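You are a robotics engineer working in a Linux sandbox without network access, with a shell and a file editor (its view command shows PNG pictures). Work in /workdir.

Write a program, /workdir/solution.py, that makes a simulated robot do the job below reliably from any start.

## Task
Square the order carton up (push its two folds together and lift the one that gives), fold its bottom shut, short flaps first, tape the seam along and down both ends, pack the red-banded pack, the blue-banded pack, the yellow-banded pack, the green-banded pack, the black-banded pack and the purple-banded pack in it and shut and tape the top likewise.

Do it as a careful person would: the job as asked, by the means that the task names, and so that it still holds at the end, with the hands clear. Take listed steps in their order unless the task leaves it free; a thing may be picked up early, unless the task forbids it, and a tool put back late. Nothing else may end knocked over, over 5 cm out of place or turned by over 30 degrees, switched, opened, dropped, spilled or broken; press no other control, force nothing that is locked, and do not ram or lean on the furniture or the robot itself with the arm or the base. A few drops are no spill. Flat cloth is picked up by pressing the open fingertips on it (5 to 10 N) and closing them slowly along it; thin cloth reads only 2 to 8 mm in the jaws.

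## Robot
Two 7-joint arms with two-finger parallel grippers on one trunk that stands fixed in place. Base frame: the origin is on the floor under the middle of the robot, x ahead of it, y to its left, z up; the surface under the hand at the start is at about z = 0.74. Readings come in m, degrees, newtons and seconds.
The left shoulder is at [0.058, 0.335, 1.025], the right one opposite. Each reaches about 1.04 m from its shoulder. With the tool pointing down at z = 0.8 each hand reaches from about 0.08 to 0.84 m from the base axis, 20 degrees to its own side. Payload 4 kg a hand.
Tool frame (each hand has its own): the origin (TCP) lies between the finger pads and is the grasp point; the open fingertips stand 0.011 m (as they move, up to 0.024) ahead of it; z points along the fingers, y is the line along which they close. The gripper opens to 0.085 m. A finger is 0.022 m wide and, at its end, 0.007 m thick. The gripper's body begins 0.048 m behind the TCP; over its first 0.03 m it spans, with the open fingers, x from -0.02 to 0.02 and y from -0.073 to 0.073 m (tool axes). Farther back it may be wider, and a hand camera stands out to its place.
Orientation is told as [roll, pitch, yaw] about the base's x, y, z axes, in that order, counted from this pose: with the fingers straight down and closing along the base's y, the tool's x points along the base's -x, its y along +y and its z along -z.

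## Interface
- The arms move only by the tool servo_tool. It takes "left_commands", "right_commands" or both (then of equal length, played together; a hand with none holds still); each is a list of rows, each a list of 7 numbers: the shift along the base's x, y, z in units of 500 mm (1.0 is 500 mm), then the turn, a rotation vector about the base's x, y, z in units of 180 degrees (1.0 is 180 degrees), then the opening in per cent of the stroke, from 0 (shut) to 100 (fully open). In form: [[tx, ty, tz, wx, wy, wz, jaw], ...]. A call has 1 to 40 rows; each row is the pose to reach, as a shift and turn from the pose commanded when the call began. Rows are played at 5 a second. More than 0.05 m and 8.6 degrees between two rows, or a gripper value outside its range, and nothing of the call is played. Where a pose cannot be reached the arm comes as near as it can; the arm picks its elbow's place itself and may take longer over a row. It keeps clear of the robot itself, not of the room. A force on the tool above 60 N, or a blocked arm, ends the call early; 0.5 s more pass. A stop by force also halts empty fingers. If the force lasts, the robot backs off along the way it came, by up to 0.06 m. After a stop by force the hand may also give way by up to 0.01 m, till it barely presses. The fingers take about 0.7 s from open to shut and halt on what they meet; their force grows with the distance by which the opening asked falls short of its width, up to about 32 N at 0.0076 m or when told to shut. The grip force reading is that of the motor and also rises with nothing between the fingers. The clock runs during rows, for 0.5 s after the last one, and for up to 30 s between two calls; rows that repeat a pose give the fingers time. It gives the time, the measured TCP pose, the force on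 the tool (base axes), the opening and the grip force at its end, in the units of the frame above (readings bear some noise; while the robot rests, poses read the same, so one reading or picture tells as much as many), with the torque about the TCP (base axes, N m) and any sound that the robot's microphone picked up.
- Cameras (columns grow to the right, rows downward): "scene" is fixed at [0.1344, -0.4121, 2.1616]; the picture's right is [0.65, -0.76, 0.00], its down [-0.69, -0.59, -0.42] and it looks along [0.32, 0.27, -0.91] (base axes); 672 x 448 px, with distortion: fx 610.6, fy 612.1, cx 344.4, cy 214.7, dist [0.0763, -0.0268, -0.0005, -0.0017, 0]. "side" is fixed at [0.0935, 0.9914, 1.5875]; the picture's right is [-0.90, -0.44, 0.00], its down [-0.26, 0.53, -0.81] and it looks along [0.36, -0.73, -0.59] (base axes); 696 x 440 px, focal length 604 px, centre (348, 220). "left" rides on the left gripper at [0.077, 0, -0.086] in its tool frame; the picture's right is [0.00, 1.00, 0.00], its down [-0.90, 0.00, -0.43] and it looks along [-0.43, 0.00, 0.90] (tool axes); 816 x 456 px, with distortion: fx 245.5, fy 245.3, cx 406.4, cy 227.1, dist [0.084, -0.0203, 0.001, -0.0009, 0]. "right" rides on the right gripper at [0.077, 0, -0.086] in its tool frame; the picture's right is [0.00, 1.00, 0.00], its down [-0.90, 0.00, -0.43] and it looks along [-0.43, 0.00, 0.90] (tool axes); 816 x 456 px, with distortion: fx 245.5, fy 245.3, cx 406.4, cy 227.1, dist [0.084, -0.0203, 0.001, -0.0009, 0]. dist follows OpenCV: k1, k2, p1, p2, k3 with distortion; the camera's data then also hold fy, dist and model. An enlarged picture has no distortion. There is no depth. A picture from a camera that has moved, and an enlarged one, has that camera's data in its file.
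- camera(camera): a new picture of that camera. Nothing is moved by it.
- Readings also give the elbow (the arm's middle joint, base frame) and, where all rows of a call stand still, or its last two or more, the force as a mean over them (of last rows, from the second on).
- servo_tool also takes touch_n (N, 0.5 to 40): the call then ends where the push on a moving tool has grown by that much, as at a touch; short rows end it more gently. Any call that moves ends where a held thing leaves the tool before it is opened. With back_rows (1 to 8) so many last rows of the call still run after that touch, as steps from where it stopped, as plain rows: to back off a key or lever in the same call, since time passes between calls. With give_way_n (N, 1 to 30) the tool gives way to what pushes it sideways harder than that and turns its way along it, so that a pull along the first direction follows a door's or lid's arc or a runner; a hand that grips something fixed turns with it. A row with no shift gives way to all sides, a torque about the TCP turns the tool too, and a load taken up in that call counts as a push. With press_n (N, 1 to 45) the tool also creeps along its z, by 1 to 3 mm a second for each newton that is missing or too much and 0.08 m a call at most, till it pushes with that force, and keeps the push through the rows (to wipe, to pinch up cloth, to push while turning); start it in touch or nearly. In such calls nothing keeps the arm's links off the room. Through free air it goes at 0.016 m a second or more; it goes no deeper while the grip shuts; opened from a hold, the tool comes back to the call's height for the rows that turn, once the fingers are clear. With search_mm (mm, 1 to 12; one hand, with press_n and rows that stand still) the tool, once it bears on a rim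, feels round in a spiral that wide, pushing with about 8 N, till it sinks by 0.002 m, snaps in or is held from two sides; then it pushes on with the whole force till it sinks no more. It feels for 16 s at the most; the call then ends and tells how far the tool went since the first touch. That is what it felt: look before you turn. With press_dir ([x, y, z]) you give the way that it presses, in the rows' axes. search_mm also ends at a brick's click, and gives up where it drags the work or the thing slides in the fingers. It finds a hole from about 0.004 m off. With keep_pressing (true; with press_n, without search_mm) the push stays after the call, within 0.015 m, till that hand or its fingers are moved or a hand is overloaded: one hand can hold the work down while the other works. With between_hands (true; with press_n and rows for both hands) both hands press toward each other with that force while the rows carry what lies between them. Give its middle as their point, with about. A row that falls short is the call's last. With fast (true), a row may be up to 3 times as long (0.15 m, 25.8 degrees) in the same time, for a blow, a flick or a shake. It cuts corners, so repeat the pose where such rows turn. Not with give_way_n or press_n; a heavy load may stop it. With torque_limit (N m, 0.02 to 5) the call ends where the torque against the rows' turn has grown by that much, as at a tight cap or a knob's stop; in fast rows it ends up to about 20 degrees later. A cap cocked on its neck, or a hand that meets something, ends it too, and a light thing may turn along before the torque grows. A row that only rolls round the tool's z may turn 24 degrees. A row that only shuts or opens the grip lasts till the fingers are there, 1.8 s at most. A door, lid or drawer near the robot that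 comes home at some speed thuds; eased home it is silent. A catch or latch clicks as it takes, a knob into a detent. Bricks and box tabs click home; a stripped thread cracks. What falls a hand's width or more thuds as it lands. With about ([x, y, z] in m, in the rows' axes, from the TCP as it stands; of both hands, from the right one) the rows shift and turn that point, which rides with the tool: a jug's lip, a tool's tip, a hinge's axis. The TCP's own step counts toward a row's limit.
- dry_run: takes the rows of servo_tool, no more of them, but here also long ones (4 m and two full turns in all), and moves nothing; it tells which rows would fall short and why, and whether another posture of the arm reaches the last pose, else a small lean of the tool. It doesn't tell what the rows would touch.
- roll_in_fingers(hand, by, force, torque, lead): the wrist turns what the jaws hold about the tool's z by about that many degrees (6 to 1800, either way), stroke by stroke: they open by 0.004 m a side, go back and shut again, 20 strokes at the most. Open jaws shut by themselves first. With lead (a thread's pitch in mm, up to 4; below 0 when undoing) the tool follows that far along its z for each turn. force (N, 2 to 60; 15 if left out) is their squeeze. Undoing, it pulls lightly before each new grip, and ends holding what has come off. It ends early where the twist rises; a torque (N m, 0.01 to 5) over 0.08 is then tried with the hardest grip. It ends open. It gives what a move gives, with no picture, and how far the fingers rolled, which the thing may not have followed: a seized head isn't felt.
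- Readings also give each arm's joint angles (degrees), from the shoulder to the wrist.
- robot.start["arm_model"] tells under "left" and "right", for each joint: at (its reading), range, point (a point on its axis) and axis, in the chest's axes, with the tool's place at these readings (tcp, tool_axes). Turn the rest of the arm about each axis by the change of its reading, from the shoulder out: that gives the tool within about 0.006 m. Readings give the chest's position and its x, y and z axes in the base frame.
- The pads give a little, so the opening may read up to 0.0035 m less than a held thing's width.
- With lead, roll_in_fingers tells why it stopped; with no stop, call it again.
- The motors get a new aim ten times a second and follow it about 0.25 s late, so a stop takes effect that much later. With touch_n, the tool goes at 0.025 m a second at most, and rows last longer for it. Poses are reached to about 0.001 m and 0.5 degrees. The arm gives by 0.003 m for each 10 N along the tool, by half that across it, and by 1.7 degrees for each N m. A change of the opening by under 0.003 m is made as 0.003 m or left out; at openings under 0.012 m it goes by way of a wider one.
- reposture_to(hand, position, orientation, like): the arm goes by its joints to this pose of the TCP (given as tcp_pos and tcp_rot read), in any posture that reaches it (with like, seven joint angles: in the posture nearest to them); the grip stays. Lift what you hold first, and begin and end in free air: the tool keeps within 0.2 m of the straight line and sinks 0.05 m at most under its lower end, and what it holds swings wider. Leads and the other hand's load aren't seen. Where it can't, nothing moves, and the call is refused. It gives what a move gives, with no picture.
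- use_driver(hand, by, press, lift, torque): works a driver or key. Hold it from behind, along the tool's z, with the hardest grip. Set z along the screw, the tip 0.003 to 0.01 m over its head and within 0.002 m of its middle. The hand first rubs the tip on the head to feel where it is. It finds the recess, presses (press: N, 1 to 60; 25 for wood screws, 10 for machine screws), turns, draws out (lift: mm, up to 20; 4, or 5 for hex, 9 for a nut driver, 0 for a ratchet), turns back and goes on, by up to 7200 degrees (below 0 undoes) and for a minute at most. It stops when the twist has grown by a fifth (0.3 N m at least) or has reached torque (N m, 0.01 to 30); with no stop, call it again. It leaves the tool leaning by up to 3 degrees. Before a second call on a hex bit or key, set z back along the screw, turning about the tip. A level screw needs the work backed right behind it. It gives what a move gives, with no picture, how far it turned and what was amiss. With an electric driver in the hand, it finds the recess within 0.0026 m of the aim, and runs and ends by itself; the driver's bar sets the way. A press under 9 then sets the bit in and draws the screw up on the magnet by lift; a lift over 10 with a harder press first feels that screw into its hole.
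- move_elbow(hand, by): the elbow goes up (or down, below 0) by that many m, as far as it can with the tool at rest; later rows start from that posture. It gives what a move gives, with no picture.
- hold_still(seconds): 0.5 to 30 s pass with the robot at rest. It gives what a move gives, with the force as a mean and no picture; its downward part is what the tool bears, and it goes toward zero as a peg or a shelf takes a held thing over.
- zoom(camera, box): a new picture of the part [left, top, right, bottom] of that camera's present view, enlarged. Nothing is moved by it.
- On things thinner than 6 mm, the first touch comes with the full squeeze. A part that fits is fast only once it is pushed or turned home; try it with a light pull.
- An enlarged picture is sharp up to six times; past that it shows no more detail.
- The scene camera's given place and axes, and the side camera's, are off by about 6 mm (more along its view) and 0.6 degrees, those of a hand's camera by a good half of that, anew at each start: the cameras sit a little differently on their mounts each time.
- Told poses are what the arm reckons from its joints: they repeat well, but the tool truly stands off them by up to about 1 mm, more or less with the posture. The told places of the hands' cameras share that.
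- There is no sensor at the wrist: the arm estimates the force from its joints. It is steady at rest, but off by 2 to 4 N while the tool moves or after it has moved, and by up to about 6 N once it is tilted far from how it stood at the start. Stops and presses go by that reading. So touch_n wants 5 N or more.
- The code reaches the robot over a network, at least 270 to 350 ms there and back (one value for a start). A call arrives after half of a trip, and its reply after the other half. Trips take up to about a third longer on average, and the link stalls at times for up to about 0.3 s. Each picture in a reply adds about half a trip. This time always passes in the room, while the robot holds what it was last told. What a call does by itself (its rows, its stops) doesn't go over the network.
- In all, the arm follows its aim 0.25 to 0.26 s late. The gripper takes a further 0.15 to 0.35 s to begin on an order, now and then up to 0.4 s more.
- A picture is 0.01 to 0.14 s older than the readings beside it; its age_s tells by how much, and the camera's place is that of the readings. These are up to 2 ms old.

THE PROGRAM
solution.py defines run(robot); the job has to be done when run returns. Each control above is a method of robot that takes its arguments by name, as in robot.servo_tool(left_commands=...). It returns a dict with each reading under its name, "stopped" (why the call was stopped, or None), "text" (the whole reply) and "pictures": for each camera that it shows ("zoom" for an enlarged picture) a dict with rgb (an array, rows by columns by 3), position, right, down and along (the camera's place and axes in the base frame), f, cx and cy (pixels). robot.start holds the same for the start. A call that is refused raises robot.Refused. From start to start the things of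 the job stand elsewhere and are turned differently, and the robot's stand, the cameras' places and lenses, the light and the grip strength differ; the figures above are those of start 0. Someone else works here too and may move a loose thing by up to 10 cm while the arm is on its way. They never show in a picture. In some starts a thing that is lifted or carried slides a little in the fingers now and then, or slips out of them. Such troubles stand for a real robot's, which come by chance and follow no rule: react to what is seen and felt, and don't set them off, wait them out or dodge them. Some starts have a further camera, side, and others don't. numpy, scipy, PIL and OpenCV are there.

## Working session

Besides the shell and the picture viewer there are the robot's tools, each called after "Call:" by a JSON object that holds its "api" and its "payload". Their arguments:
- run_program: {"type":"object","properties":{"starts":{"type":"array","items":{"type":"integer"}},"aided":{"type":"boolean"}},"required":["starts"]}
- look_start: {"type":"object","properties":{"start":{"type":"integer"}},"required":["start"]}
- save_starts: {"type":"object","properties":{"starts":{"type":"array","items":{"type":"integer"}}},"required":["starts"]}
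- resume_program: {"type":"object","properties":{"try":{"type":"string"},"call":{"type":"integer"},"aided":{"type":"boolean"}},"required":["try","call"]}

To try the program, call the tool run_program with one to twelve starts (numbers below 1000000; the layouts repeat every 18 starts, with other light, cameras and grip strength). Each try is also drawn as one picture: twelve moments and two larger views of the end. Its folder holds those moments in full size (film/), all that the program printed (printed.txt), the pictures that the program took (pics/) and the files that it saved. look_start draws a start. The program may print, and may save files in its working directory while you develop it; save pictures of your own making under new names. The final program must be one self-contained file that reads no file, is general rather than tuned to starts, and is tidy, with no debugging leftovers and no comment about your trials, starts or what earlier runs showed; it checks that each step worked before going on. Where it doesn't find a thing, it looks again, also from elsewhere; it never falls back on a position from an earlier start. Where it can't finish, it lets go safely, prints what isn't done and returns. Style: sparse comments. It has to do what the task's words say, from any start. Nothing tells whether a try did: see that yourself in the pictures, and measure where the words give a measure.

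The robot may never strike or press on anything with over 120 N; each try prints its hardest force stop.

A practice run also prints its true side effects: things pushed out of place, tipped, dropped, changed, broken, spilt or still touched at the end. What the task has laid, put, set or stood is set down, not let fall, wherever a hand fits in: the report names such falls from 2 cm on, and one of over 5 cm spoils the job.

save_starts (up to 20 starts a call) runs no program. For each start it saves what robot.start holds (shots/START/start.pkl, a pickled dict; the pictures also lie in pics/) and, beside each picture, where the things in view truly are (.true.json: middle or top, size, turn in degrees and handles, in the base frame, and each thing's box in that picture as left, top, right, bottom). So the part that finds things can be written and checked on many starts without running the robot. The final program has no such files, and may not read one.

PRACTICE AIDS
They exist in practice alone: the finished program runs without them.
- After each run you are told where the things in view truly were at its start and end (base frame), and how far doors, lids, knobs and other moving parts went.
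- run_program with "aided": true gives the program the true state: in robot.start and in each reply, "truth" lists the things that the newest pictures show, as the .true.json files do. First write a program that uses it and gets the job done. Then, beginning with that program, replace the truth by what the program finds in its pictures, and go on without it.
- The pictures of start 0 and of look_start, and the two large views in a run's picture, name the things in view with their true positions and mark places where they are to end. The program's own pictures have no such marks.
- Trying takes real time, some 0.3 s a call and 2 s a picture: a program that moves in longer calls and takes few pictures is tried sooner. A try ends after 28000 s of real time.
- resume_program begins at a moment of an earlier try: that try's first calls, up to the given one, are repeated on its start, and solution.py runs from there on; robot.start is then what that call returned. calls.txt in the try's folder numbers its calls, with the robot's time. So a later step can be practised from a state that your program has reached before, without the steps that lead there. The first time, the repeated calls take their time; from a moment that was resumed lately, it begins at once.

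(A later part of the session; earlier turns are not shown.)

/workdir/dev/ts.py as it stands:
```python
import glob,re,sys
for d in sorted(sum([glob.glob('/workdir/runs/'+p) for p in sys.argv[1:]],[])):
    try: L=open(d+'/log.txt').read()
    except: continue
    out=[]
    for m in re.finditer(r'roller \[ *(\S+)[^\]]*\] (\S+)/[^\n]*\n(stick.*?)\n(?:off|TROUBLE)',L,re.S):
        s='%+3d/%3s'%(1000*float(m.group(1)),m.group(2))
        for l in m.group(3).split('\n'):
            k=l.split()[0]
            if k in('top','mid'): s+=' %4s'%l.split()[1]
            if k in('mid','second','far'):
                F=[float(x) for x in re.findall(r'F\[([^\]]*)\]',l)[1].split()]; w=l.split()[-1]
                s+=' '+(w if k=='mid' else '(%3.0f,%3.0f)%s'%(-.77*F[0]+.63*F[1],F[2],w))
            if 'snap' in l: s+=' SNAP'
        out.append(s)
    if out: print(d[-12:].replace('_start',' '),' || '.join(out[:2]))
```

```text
truly, at the start (base frame, m): order carton middle [0.617, 0.087, 0.742], turned -88.0 degrees; red-banded pack middle [0.439, 0.275, 0.765], turned -1.0 degrees; order carton inside top [0.555, 0.085, 0.833], turned -88.0 degrees; blue-banded pack middle [0.525, 0.319, 0.765], turned 0.0 degrees; yellow-banded pack middle [0.612, 0.327, 0.765], turned -1.0 degrees; green-banded pack middle [0.818, 0.292, 0.765], turned -24.0 degrees; black-banded pack middle [0.499, -0.484, 0.765], turned 103.0 degrees; purple-banded pack middle [0.85, -0.455, 0.765], turned 110.0 degrees; order carton back bottom flap middle [0.508, -0.096, 0.752], turned to 0.0 degrees (shut 90.0, open 0.0); order carton left bottom flap middle [0.506, 0.104, 0.749], turned to 0.0 degrees (shut 90.0, open 0.0); white hose plug middle [0.555, 0.612, 0.748], turned -180.0 degrees; green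 hose plug middle [0.475, 0.617, 0.748], turned -180.0 degrees; order carton left wall middle [0.616, 0.107, 0.749], turned to 2.0 degrees (shut 90.0, open 0.0); order carton front bottom flap middle [0.503, 0.083, 0.742], turned to 0.0 degrees (shut 90.0, open 0.0); order carton back wall middle [0.622, -0.093, 0.752], turned to 178.0 degrees (shut 90.0, open 0.0); red hose plug middle [0.515, 0.672, 0.748], turned -180.0 degrees
truly, at the end (base frame, m): order carton middle [0.539, -0.05, 0.81], turned 147.0 degrees; red-banded pack middle [0.635, 0.074, 0.772], turned -123.0 degrees; order carton inside top [0.589, 0.026, 0.748], turned 147.0 degrees; blue-banded pack middle [0.563, -0.034, 0.772], turned 56.0 degrees; yellow-banded pack middle [0.601, 0.018, 0.772], turned 57.0 degrees; green-banded pack middle [0.515, 0.072, 0.815], turned -32.0 degrees; black-banded pack middle [0.654, -0.017, 0.816], turned 142.0 degrees; purple-banded pack middle [0.586, 0.026, 0.821], turned 146.0 degrees; order carton right top flap middle [0.532, 0.066, 0.874], turned to 89.9 degrees (shut 90.0, open 0.0); order carton right wall middle [0.493, 0.089, 0.81], turned to 88.0 degrees (shut 90.0, open 0.0); red tape gun middle [0.617, -0.292, 0.769], turned -13.0 degrees; order carton back top flap middle [0.609, 0.068, 0.878], turned to 90.2 degrees (shut 90.0, open 0.0); order carton front top flap middle [0.564, -0.012, 0.878], turned to 90.2 degrees (shut 90.0, open 0.0); order carton back wall middle [0.634, 0.106, 0.81], turned to 92.0 degrees (shut 90.0, open 0.0); green hose plug middle [0.475, 0.617, 0.748], turned -180.0 degrees; order carton left top flap middle [0.641, -0.01, 0.874], turned to 89.9 degrees (shut 90.0, open 0.0)
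truly, parts that move: order carton back bottom flap turns from 90 (shut) to 0 (open) degrees: 0 at the start, 0 to 90.3 on the way, 90 at the end; order carton left bottom flap turns from 90 (shut) to 0 (open) degrees: 0 at the start, 0 to 100.1 on the way, 89.7 at the end; order carton left wall turns from 90 (shut) to 0 (open) degrees: 2 at the start, 2 to 135 on the way, 88 at the end; order carton front bottom flap turns from 90 (shut) to 0 (open) degrees: 0 at the start, 0 to 90.4 on the way, 90 at the end; order carton back wall turns from 90 (shut) to 0 (open) degrees: 178 at the start, 45 to 178 on the way, 92 at the end; order carton left top flap turns from 90 (shut) to 0 (open) degrees: 0 at the start, 0 to 100.5 on the way, 89.9 at the end; order carton front top flap turns from 90 (shut) to 0 (open) degrees: 0 at the start, -0.4 to 90.4 on the way, 90.2 at the end; order carton back top flap turns from 90 (shut) to 0 (open) degrees: 0 at the start, 0 to 90.3 on the way, 90.2 at the end
18@386 troubles 0

start 228: the program ran to its end; ended at 1164 s after 375 calls; force stops 0; side effects: none; picture: runs/076_start228/film.png
truly, at the start (base frame, m): order carton middle [0.595, 0.12, 0.742], turned -90.0 degrees; red-banded pack middle [0.457, 0.376, 0.765], turned 0.0 degrees; order carton inside top [0.533, 0.12, 0.833], turned -90.0 degrees; blue-banded pack middle [0.542, 0.376, 0.765], turned 0.0 degrees; yellow-banded pack middle [0.627, 0.376, 0.765], turned 0.0 degrees; green-banded pack middle [0.712, 0.376, 0.765], turned 0.0 degrees; black-banded pack middle [0.514, -0.41, 0.765], turned 90.0 degrees; purple-banded pack middle [0.724, -0.41, 0.765], turned 90.0 degrees; order carton back bottom flap middle [0.481,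 -0.06, 0.752], turned to 0.0 degrees (shut 90.0, open 0.0); order carton left wall middle [0.595, 0.14, 0.749], turned to 2.0 degrees (shut 90.0, open 0.0); order carton left bottom flap middle [0.485, 0.14, 0.749], turned to 0.0 degrees (shut 90.0, open 0.0); order carton front bottom flap middle [0.481, 0.12, 0.742], turned to 0.0 degrees (shut 90.0, open 0.0); order carton back wall middle [0.595, -0.06, 0.752], turned to 178.0 degrees (shut 90.0, open 0.0); order carton left top flap middle [0.705, 0.14, 0.749], turned to 0.0 degrees (shut 90.0, open 0.0); order carton front top flap middle [0.709, 0.12, 0.742], turned to 0.0 degrees (shut 90.0, open 0.0); red tape gun middle [0.594, -0.275, 0.769], turned 0.0 degrees
truly, at the end (base frame, m): order carton middle [0.538, -0.049, 0.81], turned 148.0 degrees; red-banded pack middle [0.632, 0.078, 0.772], turned -122.0 degrees; order carton inside top [0.587, 0.029, 0.748], turned 148.0 degrees; blue-banded pack middle [0.564, -0.032, 0.772], turned 55.0 degrees; yellow-banded pack middle [0.6, 0.022, 0.772], turned 60.0 degrees; green-banded pack middle [0.513, 0.074, 0.814], turned -30.0 degrees; black-banded pack middle [0.657, -0.014, 0.815], turned 150.0 degrees; purple-banded pack middle [0.586, 0.03, 0.821], turned 148.0 degrees; order carton right top flap middle [0.529, 0.067, 0.874], turned to 89.9 degrees (shut 90.0, open 0.0); order carton right wall middle [0.49, 0.09, 0.81], turned to 88.4 degrees (shut 90.0, open 0.0); red tape gun middle [0.601, -0.274, 0.769], turned 0.0 degrees; order carton back top flap middle [0.607, 0.071, 0.878], turned to 90.2 degrees (shut 90.0, open 0.0); order carton front top flap middle [0.563, -0.01, 0.878], turned to 90.2 degrees (shut 90.0, open 0.0); order carton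 back wall middle [0.632, 0.11, 0.81], turned to 91.6 degrees (shut 90.0, open 0.0); order carton left top flap middle [0.641, -0.005, 0.874], turned to 89.9 degrees (shut 90.0, open 0.0)
truly, parts that move: order carton back bottom flap turns from 90 (shut) to 0 (open) degrees: 0 at the start, 0 to 90.3 on the way, 90 at the end; order carton left wall turns from 90 (shut) to 0 (open) degrees: 2 at the start, 2 to 135 on the way, 88.4 at the end; order carton left bottom flap turns from 90 (shut) to 0 (open) degrees: 0 at the start, -0.1 to 99.3 on the way, 89.7 at the end; order carton front bottom flap turns from 90 (shut) to 0 (open) degrees: 0 at the start, 0 to 90.4 on the way, 90 at the end; order carton back wall turns from 90 (shut) to 0 (open) degrees: 178 at the start, 45 to 178 on the way, 91.6 at the end; order carton left top flap turns from 90 (shut) to 0 (open) degrees: 0 at the start, 0 to 102.1 on the way, 89.9 at the end; order carton front top flap turns from 90 (shut) to 0 (open) degrees: 0 at the start, -1.4 to 90.4 on the way, 90.2 at the end; order carton back top flap turns from 90 (shut) to 0 (open) degrees: 0 at the start, 0 to 90.3 on the way, 90.2 at the end
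18@371 troubles 0

start 230: the program ran to its end; ended at 1221 s after 422 calls; force stops 0; side effects: none; picture: runs/076_start230/film.png
truly, at the start (base frame, m): order carton middle [0.42, 0.114, 0.742], turned -79.0 degrees; red-banded pack middle [0.334, 0.357, 0.765], turned 1.0 degrees; order carton inside top [0.359, 0.102, 0.833], turned -79.0 degrees; blue-banded pack middle [0.441, 0.353, 0.765], turned -2.0 degrees; yellow-banded pack middle [0.527, 0.376, 0.765], turned 0.0 degrees; green-banded pack middle [0.654, 0.319, 0.765], turned 9.0 degrees; black-banded pack middle [0.432, -0.427, 0.765], turned 95.0 degrees; purple-banded pack middle [0.633, -0.423, 0.765], turned 103.0 degrees; order carton back wall middle [0.455, -0.063, 0.752], turned to 178.0 degrees (shut 90.0, open 0.0); red tape gun middle [0.501, -0.292, 0.769], turned -1.0 degrees; order carton back top flap middle [0.567, -0.04, 0.752], turned to 0.0 degrees (shut 90.0, open 0.0); order carton back bottom flap middle [0.344, -0.085, 0.752], turned to 0.0 degrees (shut 90.0, open 0.0); order carton left top flap middle [0.523, 0.155, 0.749], turned to 0.0 degrees (shut 90.0, open 0.0); order carton left wall middle [0.416, 0.133, 0.749], turned to 2.0 degrees (shut 90.0, open 0.0); carton leaflet middle [0.835, -0.009, 0.873], turned -93.0 degrees; order carton front top flap middle [0.531, 0.136, 0.742], turned to 0.0 degrees (shut 90.0, open 0.0)
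truly, at the end (base frame, m): order carton middle [0.505, -0.008, 0.81], turned 155.0 degrees; red-banded pack middle [0.585, 0.128, 0.772], turned -116.0 degrees; order carton inside top [0.544, 0.075, 0.748], turned 155.0 degrees; blue-banded pack middle [0.527, 0.011, 0.772], turned 64.0 degrees; yellow-banded pack middle [0.556, 0.068, 0.772], turned 65.0 degrees; green-banded pack middle [0.466, 0.11, 0.816], turned -25.0 degrees; black-banded pack middle [0.619, 0.039, 0.815], turned 156.0 degrees; purple-banded pack middle [0.546, 0.074, 0.821], turned -25.0 degrees; order carton right top flap middle [0.483, 0.105, 0.874], turned to 89.9 degrees (shut 90.0, open 0.0); red tape gun middle [0.5, -0.291, 0.769], turned -1.0 degrees; order carton back top flap middle [0.561, 0.118, 0.878], turned to 90.2 degrees (shut 90.0, open 0.0); order carton right wall middle [0.442, 0.124, 0.81], turned to 89.1 degrees (shut 90.0, open 0.0); order carton back wall middle [0.581, 0.159, 0.81], turned to 90.9 degrees (shut 90.0, open 0.0); order carton front top flap middle [0.524, 0.033, 0.878], turned to 90.2 degrees (shut 90.0, open 0.0); order carton left top flap middle [0.602, 0.047, 0.874], turned to 89.9 degrees (shut 90.0, open 0.0); order carton back bottom flap middle [0.561, 0.118, 0.742], turned to 90.0 degrees (shut 90.0, open 0.0)
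truly, parts that move: order carton back wall turns from 90 (shut) to 0 (open) degrees: 178 at the start, 45 to 178 on the way, 90.9 at the end; order carton back top flap turns from 90 (shut) to 0 (open) degrees: 0 at the start, 0 to 90.3 on the way, 90.2 at the end; order carton back bottom flap turns from 90 (shut) to 0 (open) degrees: 0 at the start, 0 to 90.3 on the way, 90 at the end; order carton left top flap turns from 90 (shut) to 0 (open) degrees: 0 at the start, 0 to 100.6 on the way, 89.9 at the end; order carton left wall turns from 90 (shut) to 0 (open) degrees: 2 at the start, 2 to 135 on the way, 89.1 at the end; order carton front top flap turns from 90 (shut) to 0 (open) degrees: 0 at the start, 0 to 90.5 on the way, 90.2 at the end; order carton front bottom flap turns from 90 (shut) to 0 (open) degrees: 0 at the start, 0 to 90.6 on the way, 90 at the end; order carton left bottom flap turns from 90 (shut) to 0 (open) degrees: 0 at the start, 0 to 99.8 on the way, 89.7 at the end
18@406 troubles 1
```

```bash
cd /workdir && grep -H TROUBLE runs/076_*/log.txt | cut -c1-220; ls runs | tail -15
```

```text
runs/076_start214/log.txt:TROUBLE the green pack is not in the carton pack:1641 require:36
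runs/076_start215/log.txt:TROUBLE the carton has moved fold:1388 require:36
runs/076_start216/log.txt:TROUBLE the right arm cannot go on tape:1525 run_tape:1485 ease:509 require:36
runs/076_start216/log.txt:TROUBLE the tape gun cannot be made out tape:1516 find_gun:1431 find:1281
runs/076_start216/log.txt:TROUBLE the tape gun cannot be made out tape:1516 find_gun:1431 find:1281
runs/076_start216/log.txt:TROUBLE the tape gun cannot be made out tape:1516 find_gun:1431 find:1281
runs/076_start216/log.txt:TROUBLE the tape gun cannot be made out tape:1516 find_gun:1431 find:1281
runs/076_start216/log.txt:TROUBLE the tape gun cannot be made out tape:1516 find_gun:1431 find:1281
runs/076_start221/log.txt:TROUBLE the tape does not cover the seam and both ends tape:1528 require:36
runs/076_start221/log.txt:TROUBLE the tape does not cover the seam and both ends tape:1528 require:36
runs/076_start221/log.txt:TROUBLE the tape does not cover the seam and both ends tape:1528 require:36
runs/076_start221/log.txt:TROUBLE the tape does not cover the seam and both ends tape:1528 require:36
runs/076_start221/log.txt:TROUBLE the tape does not cover the seam and both ends tape:1528 require:36
runs/076_start221/log.txt:TROUBLE the tape does not cover the seam and both ends tape:1528 require:36
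runs/076_start224/log.txt:TROUBLE the tape gun has shifted in the fingers tape:1525 run_tape:1473 require:36
runs/076_start230/log.txt:TROUBLE the carton does not stand as it should line_up:1369 find_carton:1299
074_start227
074_start229
075_start227
076_start214
076_start215
076_start216
076_start217
076_start219
076_start220
076_start221
076_start223
076_start224
076_start225
076_start228
076_start230
```

```bash
cd /workdir && python3 dev/ts.py '076*' | cut -c1-220 | head -80
```

```text
076 214 +10/ -0  7.7  9.1 w22 (  2, -4)w22 (  6, -4)w22 SNAP || +11/ -0  6.5  9.1 w22 (  4, -5)w22 (  8, -4)w22 SNAP
076 215 +13/ -0 -0.1  7.0 w22 (  2, -3)w22 (  5, -3)w22 SNAP || +13/  0 -0.4  7.2 w22 (  1, -4)w22 (  6, -2)w22 SNAP
076 216  +7/ -3  7.3  9.0 w22 ( -1, -4)w22 (  4, -2)w22 SNAP || +10/ -7  5.9  9.8 w22
076 217 +11/ -1  2.4  7.7 w22 (  1, -3)w22 (  7, -2)w22 SNAP ||  +9/ -1  3.9  9.1 w22 (  2, -4)w22 (  8, -4)w22 SNAP
076 219  +3/  0  5.5  7.2 w22 ( -1, -1)w22 (  6, -1)w22 SNAP ||  +4/  0  3.5 11.9 w22 ( -1, -2)w22 (  8, -1)w22 SNAP
076 220 +11/ -0  0.7  5.4 w22 ( -1, -5)w22 (  2, -3)w22 SNAP || +10/ -1  3.2  8.6 w22 ( -1, -4)w22 (  4, -2)w22 SNAP
076 221 +19/ -4 -0.8 SNAP  0.5 w22 (  4, -2)w22 (  6, -2)w22 SNAP || +19/ -5  3.3  7.8 w22 (  4, -1)w22 (  7, -2)w22 SNAP
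076 223 +11/ -2  2.6  8.3 w22 (  2, -4)w22 (  6, -1)w22 SNAP ||  +8/ -2  6.1  9.5 w22 (  3, -1)w22 (  8, -0)w23 SNAP
076 224  +7/ -2  7.0  9.6 w22 (  1, -5)w22 (  4, -5)w22 SNAP || +12/ -6  7.3  8.2 w22 ( -1, -4)w22 (  4, -4)w22 SNAP
076 225  +7/  0  6.1  9.9 w22 ( -2, -2)w22 (  3, -1)w22 SNAP ||  +7/  0  6.3  9.3 w22 ( -2, -2)w22 (  4, -1)w22 SNAP
076 228 +13/ -0 -0.1  7.2 w22 (  1, -3)w22 (  4, -4)w22 SNAP || +12/ -2  3.0  9.3 w22 ( -2, -1)w22 (  3, -1)w22 SNAP
076 230  +8/ -1  6.4  7.7 w22 (  2, -4)w22 (  6, -4)w22 SNAP || +11/ -2  5.8  9.7 w22 (  2, -5)w22 (  7, -3)w22 SNAP
```

```bash
cd /workdir && grep -n "def " dev/job.py dev/core.py | cut -c1-120; sed -n '/def find_gun/,/def tip/p' dev/job.py | head -150
```

```text
dev/job.py:3:def viewpoint(eye, target, camera):
dev/job.py:10:    def __init__(self, robot):
dev/job.py:19:    def view(self, hand):
dev/job.py:23:    def look(self, hand, target, distance=0.26, cameras=(X,)):
dev/job.py:30:    def expect(self, carton):
dev/job.py:34:    def survey(self):
dev/job.py:58:    def hand_for(self, place):
dev/job.py:64:    def search(self, name):
dev/job.py:75:    def find(self, name):
dev/job.py:92:    def confirm(self, name, hand):
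dev/job.py:97:    def find_carton(self, hand="right", shapes=()):
dev/job.py:110:    def square(self):
dev/job.py:115:    def open_up(self):
dev/job.py:148:    def turn(self, goal, rising, half, grip, camera, slants, offset=0.0):
dev/job.py:162:    def stand_up(self):
dev/job.py:166:    def tip_on_end(self):
dev/job.py:170:    def stand_upright(self):
dev/job.py:174:    def line_up(self):
dev/job.py:186:    def fold(self):
dev/job.py:213:    def hold_shut(self):
dev/job.py:234:    def let_up(self, by):
dev/job.py:238:    def find_gun(self):
dev/job.py:247:    def drag_gun(self, goal):
dev/job.py:265:    def take_gun(self, gun):
dev/job.py:275:    def run_tape(self):
dev/job.py:308:    def tape_holds(self):
dev/job.py:318:    def tape(self):
dev/job.py:342:    def fetch(self, hand, name):
dev/job.py:372:    def bring_pack(self, slot, side):
dev/job.py:396:    def stow(self, slot, side):
dev/job.py:423:    def roll_aside(self, slot, fit):
dev/job.py:441:    def pack(self, slot):
dev/job.py:453:    def return_gun(self):
dev/job.py:460:    def withdraw(self):
dev/job.py:483:    def attempt(self, step):
dev/job.py:498:    def steps(self):
dev/job.py:507:def run(robot):
dev/core.py:34:def require(condition, complaint):
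dev/core.py:39:def V(*values):
dev/core.py:43:def norm(v):
dev/core.py:47:def unit(v):
dev/core.py:52:def sincos(degrees):
dev/core.py:56:def rot(axis, degrees):
dev/core.py:60:def rotvec(R):
dev/core.py:64:def heading(v):
dev/core.py:68:def wrap(degrees, period=360):
dev/core.py:72:def pointing(fingers, camera):
dev/core.py:79:def leaning(toward, degrees, camera=None):
dev/core.py:84:def tip_length(jaw):
dev/core.py:88:def tips_at(point, R, jaw, x=0.0, y=0.0):
dev/core.py:93:def shifted(waypoint, by):
dev/core.py:97:def steps_between(a, b, step, turn):
dev/core.py:102:def between(a, b, count):
dev/core.py:108:def filled(path):
dev/core.py:115:def free_ways(a, b, side):
dev/core.py:126:def awkwardness(q):
dev/core.py:131:def merit(plan):
dev/core.py:135:def thinned(plans):
dev/core.py:143:    def __init__(self, model, chest, axes):
dev/core.py:151:    def forward(self, q):
dev/core.py:163:    def solve(self, q, pose, elbow=None, rounds=3):
dev/core.py:177:    def postures(self, pose):
dev/core.py:190:    def drawn_in(self, pose, most=0.69):
dev/core.py:196:    def slack(self, q):
dev/core.py:200:    def bend(self, q):
dev/core.py:204:    def balls(self, q, load):
dev/core.py:216:    def __init__(self, robot):
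dev/core.py:228:    def pose(self, hand):
dev/core.py:232:    def joints(self, hand):
dev/core.py:235:    def force(self, hand):
dev/core.py:238:    def squeeze(self, line):
dev/core.py:241:    def width(self, hand):
dev/core.py:244:    def move(self, speed=0.2, turn=40, hold=0, touch=None, **paths):
dev/core.py:276:    def play(self, rows, touch):
dev/core.py:297:    def check_loads(self):
dev/core.py:305:    def shift(self, speed=0.2, hold=0, **by):
dev/core.py:308:    def grip(self, hand, jaw):
dev/core.py:311:    def room(self, hand, q, travelling=True):
dev/core.py:324:    def margin(self, hand, q, allowance):
dev/core.py:328:    def foresee(self, hand, q, path, allowance=None):
dev/core.py:337:    def swung(self, hand, plans, goals, allowance):
dev/core.py:351:    def elbowed(self, hand, plans, pose, allowance):
dev/core.py:369:    def followed(self, hand, plans, path, allowance=None, acts=(), cost=0):
dev/core.py:377:    def travelled(self, hand, plans, start, goal, effort, allowance=None):
dev/core.py:386:    def onward(self, hand, plans, paths, effort):
dev/core.py:393:    def plans(self, hand, paths, goals, effort, allowance):
dev/core.py:404:    def present(self, hand):
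dev/core.py:407:    def reach(self, hand, *paths, detour=True):
dev/core.py:436:    def comfort(self, hand, *paths):
dev/core.py:441:    def clearance(self, path):
dev/core.py:446:    def easiest(self, hand, options):
dev/core.py:457:    def park(self, hand):
dev/core.py:462:    def rise(self, hand, height):
dev/core.py:470:    def part(self):
dev/core.py:479:    def pick(self, hand, grasp, widths, load):
dev/core.py:490:    def lay_back(self, hand):
dev/core.py:496:    def set_down(self, hand, rest, away):
dev/core.py:502:    def ease(self, hand, path):
dev/core.py:511:    def carry_out(self, hand, acts, allowance):
dev/core.py:522:    def glide(self, hand, way, allowance):
dev/core.py:534:    def elbow_to(self, hand, height):
dev/core.py:541:    def swing(self, hand, q):
dev/core.py:547:    def settle(self, hand, reply):
    def find_gun(self):
        """The gun belongs where it first lay, or where someone has moved it since; it is taken from its stand."""
        last, gun = self.seen["tape gun"], self.find("tape gun")
        if not (self.gun_handled or same_pose(gun, last, 0.04, 20)):
            self.gun_home = gun
        self.gun_stand = self.gun_stand or gun._replace(place=V(max(gun.place[0], 0.505), *gun.place[1:]))
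        self.gun_handled = False
        return gun

    def drag_gun(self, goal):
        bot, gun = self.bot, self.seen["tape gun"]
        path = bot.easiest("right", gun_moves(gun, goal))
        bot.reach("right", path)
        if not gun.skew:
            self.confirm("tape gun", "right")
        bot.pick("right", path[1], HANDLE_WIDTHS + 0.01 * (gun.skew == 90), [])
        show(bot, "drag")
        self.gun_handled, self.seen["tape gun"] = True, goal
        *carry, rest = [w for w in path if w[2] < 50]
        away = path[3 + len(carry):]
        bot.move(0.06, 25, right=carry)
        bot.set_down("right", rest, away[0])
        bot.move(right=away)
        gun = self.find_gun()
        require(not gun.skew, "the tape gun does not lie flat")
        return gun

    def take_gun(self, gun):
        bot, stand = self.bot, self.gun_stand
        bot.reach("right", [gun_grasp(gun, 60, 0.12), gun_grasp(gun, 60)] + gun_lift(gun))
        self.confirm("tape gun", "right")
        place, axes = gun_in_hand()
        bot.pick("right", gun_grasp(gun, 60), HANDLE_WIDTHS, [(*(place + axes @ middle), radius) for middle, radius in GUN_BALLS])
        bot.way_back["right"] = gun_lift(stand)[::-1] + [gun_grasp(stand, 0), gun_grasp(stand, 60, 0.12)]
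        self.gun_handled, self.seen["tape gun"] = True, stand
        bot.move(0.12, right=gun_lift(gun))

    def run_tape(self):
        bot, c = self.bot, self.carton
        sight, onto, first, second, off = tape_strokes(c, gun_in_hand())
        bot.reach("right", sight + onto + first, first[-1:] + second + off)
        bot.move(0.08, hold=3, right=sight)
        free = bot.force("right")[2]
        roller = locate_roller(self.view("left"), bot.pose("right"))
        require(roller.score > 0.35 and abs(roller.yaw) < 9, "the tape gun has shifted in the fingers")
        slide = roller.place[0] - 0.002
        sight, onto, first, second, off = tape_strokes(c, gun_in_hand(slide, roller.yaw))
        bot.move(0.1, right=onto[:2])
        bot.move(0.02, hold=2, right=onto[2])
        show(bot, 'stick')
        bot.move(0.05, 25, hold=3, right=first[:-1])
        show(bot, 'top %.1f' % (bot.force("right")[2] - free))
        lack = np.clip((TAPE_PRESS - bot.force("right")[2] + free) / 1700, -0.003, 0.005)
        sight, onto, first, second, off = tape_strokes(c, gun_in_hand(slide - lack, roller.yaw))
        bot.move(0.05, 25, hold=2, right=first[-2:])
        show(bot, 'mid %.1f' % (bot.force("right")[2] - free))
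        bot.ease("right", second + off)
        self.let_up(0.04)
        bot.move(0.12, left=beside(c, 0.03))
        bot.move(0.05, left=beside(c, -0.012))
        bot.move(0.045, 25, hold=1, right=second[:-2])
        show(bot, 'second')
        bot.move(0.03, hold=1, right=second[-2])
        bot.move(0.04, hold=1, right=second[-1])
        show(bot, 'far')
        self.rolled = bot.width("right") < HANDLE_WIDTHS[1]
        bot.move(0.08, right=off)
        show(bot, 'off')
        bot.shift(0.1, left=0.08 * Z)

    def tape_holds(self):
        bot, c, views = self.bot, self.carton, []
        for h, side in SIDE.items():
            edge = c.at(side * HALF_LONG)
            options = [[viewpoint(edge + far * unit(side * c.t + up * Z - aside * c.n), edge, camera)] for far in (0.22, 0.3)
                       for aside in (0.3, 1) for up in (1.2, 2) for camera in (-side * c.t, side * c.t, c.n)]
            bot.reach(h, bot.easiest(h, options))
            views.append(self.view(h))
        return taped(c, *views)

    def tape(self):
        if self.retrying:
            self.expect(self.find_carton("right", [self.carton.folded(), self.carton.shut()]).folded())
            if self.rolled and self.tape_holds():
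                self.expect(self.carton.shut())
                return self.return_gun()
        self.rolled = False
        bot, gun = self.bot, self.find_gun()
        taking = [gun_grasp(gun, 60, 0.12), gun_grasp(gun, 60)]
        if gun.skew or gun.place[0] < 0.495 or min(bot.clearance(taking), bot.comfort("right", taking + gun_lift(gun))) < 3:
            gun = self.drag_gun(self.gun_stand)
        self.hold_shut()
        c = self.carton
        try:
            self.expect(c.shut())
            self.take_gun(gun)
            self.run_tape()
            bot.lay_back("right")
            self.gun_handled = False
            require(self.rolled and self.tape_holds(), "the tape does not cover the seam and both ends")
        except self.faults:
            self.expect(c)
            raise

    def fetch(self, hand, name):
        """Moves a pack that cannot be taken from above to a free place nearby."""
        bot, fit, gun = self.bot, self.seen[name], self.seen["tape gun"]
        axis = rot(Z, fit.yaw) @ X
        middle = V(self.spot[0] + 0.02, 0.37 * SIDE[hand], fit.place[2])
        places = grid(middle, X, Y, (0.08, 0.14), 0.02).reshape(-1, 3)
        body = places[:, None] + np.linspace(-0.07, 0.07, 5)[:, None] * axis
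        gaps = [norm(body - f.place - x * rot(Z, f.yaw)[:, 0]) - PACK_RADIUS
                for k, f in self.seen.items() if k != name and k.endswith("pack") for x in (-0.07, 0, 0.07)]
        gaps += [gun_distance(gun, body), self.carton.distance(body) - 0.025, body[..., 1] - bot.wall - 0.05]
        goal = places[np.argmax(np.minimum(np.min(gaps, (0, 2)), 0.075) - 0.05 * norm(places - middle))]
        along = max((-0.02, -0.045, -0.07, 0.03), key=lambda x: min(gun_distance(gun, fit.place + x * axis), FINGER_ROOM))
        options = []
        for lean in (10, 20, 30, 38):
            for toward in (-X, unit((fit.place - self.carton.top) * V(1, 1, 0))):
                for camera in (axis, -axis):
                    R = leaning(toward, lean, camera)
                    grip = along * axis - (0.004 + 0.022 * abs(R[2, 1])) * R[:, 2]
                    options.append([(fit.place + grip - 0.08 * R[:, 2], R, 82), (fit.place + grip, R, 82),
                                    (fit.place + grip - 0.08 * R[:, 2], R, 0), (goal + grip + 0.07 * Z, R, 0),
                                    (goal + grip, R, 0), (goal + grip - 0.08 * R[:, 2], R, 82)])
        path = bot.easiest(hand, options)
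        bot.reach(hand, path)
        self.confirm(name, hand)
        bot.pick(hand, path[1], PACK_WIDTHS, PACK_BALLS)
        bot.way_back[hand] = path[3:]
        bot.move(0.12, **{hand: path[2:4]})
        self.seen[name] = fit._replace(place=goal)
        bot.lay_back(hand)

    def bring_pack(self, slot, side):
        """Carries a pack over the carton; returns the hand, which way round it is to lie and how it looked when taken."""
        bot, c, name = self.bot, self.carton, PACKS[slot] + " pack"
        for _ in range(3):
            fit = self.find(name)
            hand, axis = self.hand_for(fit.place), rot(Z, fit.yaw) @ X
            grasp = [pack_grasp(fit.place, axis, jaw, up=up) for jaw, up in ((82, 0.08), (82, 0), (0, 0.07), (0, 0.27))]
            grasp[-1] = bot.arm[hand].drawn_in(grasp[-1])
            free = gun_distance(self.seen["tape gun"], grasp[1][0]) > FINGER_ROOM and bot.clearance(grasp[:3]) > -15
            if free and bot.comfort(hand, grasp) > 10:
                break
            self.fetch(hand, name)
        ways = {sign: sum(stowing(c, slot, side, sign), []) for sign in (-1, 1)}
        # The lower packs bear the upper ones best if they all lie the same way round.
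        sign = max(ways, key=lambda s: min(bot.comfort(hand, grasp, ways[s]), 6 if slot < 3 else 25))
        bot.reach(hand, grasp, ways[sign])
```

```bash
cd /workdir && grep -n -B32 -A12 -m1 TROUBLE runs/076_start216/log.txt | cut -c1-260
```

```text
173-   see #301 locate [0.582 0.026] 56/1.1 (89) err [0.9 0.1] 0.8
174-   see #301 packed [0.582 0.026] 54/0.0 (100)
175-== 15 line it up #301 t884
176-   see #304 locate [0.581 0.025] 56/1.7 (81) err [-0.3 -0.6] 0.6
177-== 16 fold the top #304 t893
178-  swing left [ 45  28  17  55  -3  89 -31] off 1
179-  elbow left -0.024 [ 62  33  56  56 -25  93 -18]
180-short #310 | l [527  63 888] F[-0.4 -0.6  4.6] w69 | r [642  19 889] F[-0.5  0.8  5.8] w0
181-straddle #313 | l [600  53 888] F[-0.7  0.9  4.9] w60 | r [ 558 -168 1039] F[ 0.  -1.1  2.1] w0
182-near #315 | l [600  53 888] F[0.4 0.8 4.2] w60 | r [557 -11 899] F[-0.8  0.8 11. ] w69
183-far #317 | l [591  54 904] F[1.4 0.9 3.6] w0 | r [557 -12 899] F[-0.8  0.2 11.6] w69
184-   see #321 locate [ 0.62  -0.079] 50/-2.3 (20) err [  36.  -107.5] -6.9
185-   see #321 locate [ 0.53  -0.066] 57/5.5 (31) err [-53.  -93.6] 0.5
186-   see #321 locate [0.585 0.029] 57/2.1 (64) err [1.7 0.9] 0.1
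187-== 17 tape the top #321 t962
188-   see #323 l:gun [ 0.506 -0.39 ] 0/0.0 (59) err [-2.   0.6] 0.1
189-  swing left [-35  11 -40  95   7  77  -6] off 3
190-  elbow left -0.015 [-53  18 -67  94  16  79 -16]
191-  elbow left -0.155 [ -50   54 -114   94   50  106  -58]
192-astride #330 | l [512  75 895] F[-0.1  3.4 19.3] w80 | r [ 515 -392  922] F[ 0.9  0.1 -0.6] w85
193-   see #331 hold_shut [0.583 0.028] 57/0.0 (75) err [-0.6 -0.4] 0.5
194-  C  #331 [0.586, 0.026, 0.748] 147.0 90 bbf=90 btf=90 fbf=90 ftf=90 lbf=90 ltf=90 lw=88 rbf=90 rtf=90
195-  swing right [  9  22  24 106 -16  44  24] off 1
196-  elbow right -0.026 [ 30  30  57 107 -36  52  43]
197-   see #335 c:gun [ 0.499 -0.389] -1/0.0 (61) err [-9.1  1.8] -0.6
198-  elbow right -0.017 [ 47  23  70 123 -89  30 -92]
199-  swing right [  8  29 -16  66 -24  50  47] off 0
200-   gun [ 28.   0. -28.] 96
201-   see #345 roller [0.01 0.  ] -7/0.0 (93)
202-stick #347 | l [512  74 895] F[-0.3  2.8 19.4] w80 | r [ 716  -61 1011] F[ 5.7 -3.3 -4.3] w22
203-top 5.9 #348 | l [512  74 895] F[ 0.   2.7 19.1] w80 | r [ 660  -25 1090] F[ 2.3 -0.3  2.3] w22
204-mid 9.8 #349 | l [512  74 895] F[ 0.   2.7 19. ] w80 | r [ 566   36 1089] F[ 2.2 -1.8  6.2] w22
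205:TROUBLE the right arm cannot go on tape:1525 run_tape:1485 ease:509 require:36
206-at #350 | l [512  74 895] F[ 0.   2.7 19. ] w80 | r [ 566   36 1089] F[ 2.2 -1.8  6.2] w22
207-  #354 servo stopped in row 3 (left hand): the held thing left the tool
208-  swing right [ 53  15  27  78 -18  49  40] off 3
209-  elbow right -0.015 [ 75  20  61  78 -37  54  53]
210-  elbow right -0.086 [ 82  43 104  78 -75  80  71]
211-  #359 servo heard: thud stopped in row 24 (right hand): the held thing left the tool
212-  elbow right 0.036 [ 62  22  90  98 -23  83  30]
213-    moved #364 red tape [0.734, -0.438, 0.769] 98.0 0
214-  elbow right 0.066 [ 48  34  14  50  -2  90 -36]
215-   see #368 locate [0.582 0.03 ] 57/1.8 (47) err [-1.3  2. ] 0.1
216-   see #368 locate [0.584 0.028] 58/0.0 (66) err [0.5 0.3] 0.5
217-   see #370 l:gun [ 0.505 -0.392] 0/0.0 (0) err [-260.   136.3] -98.0
```

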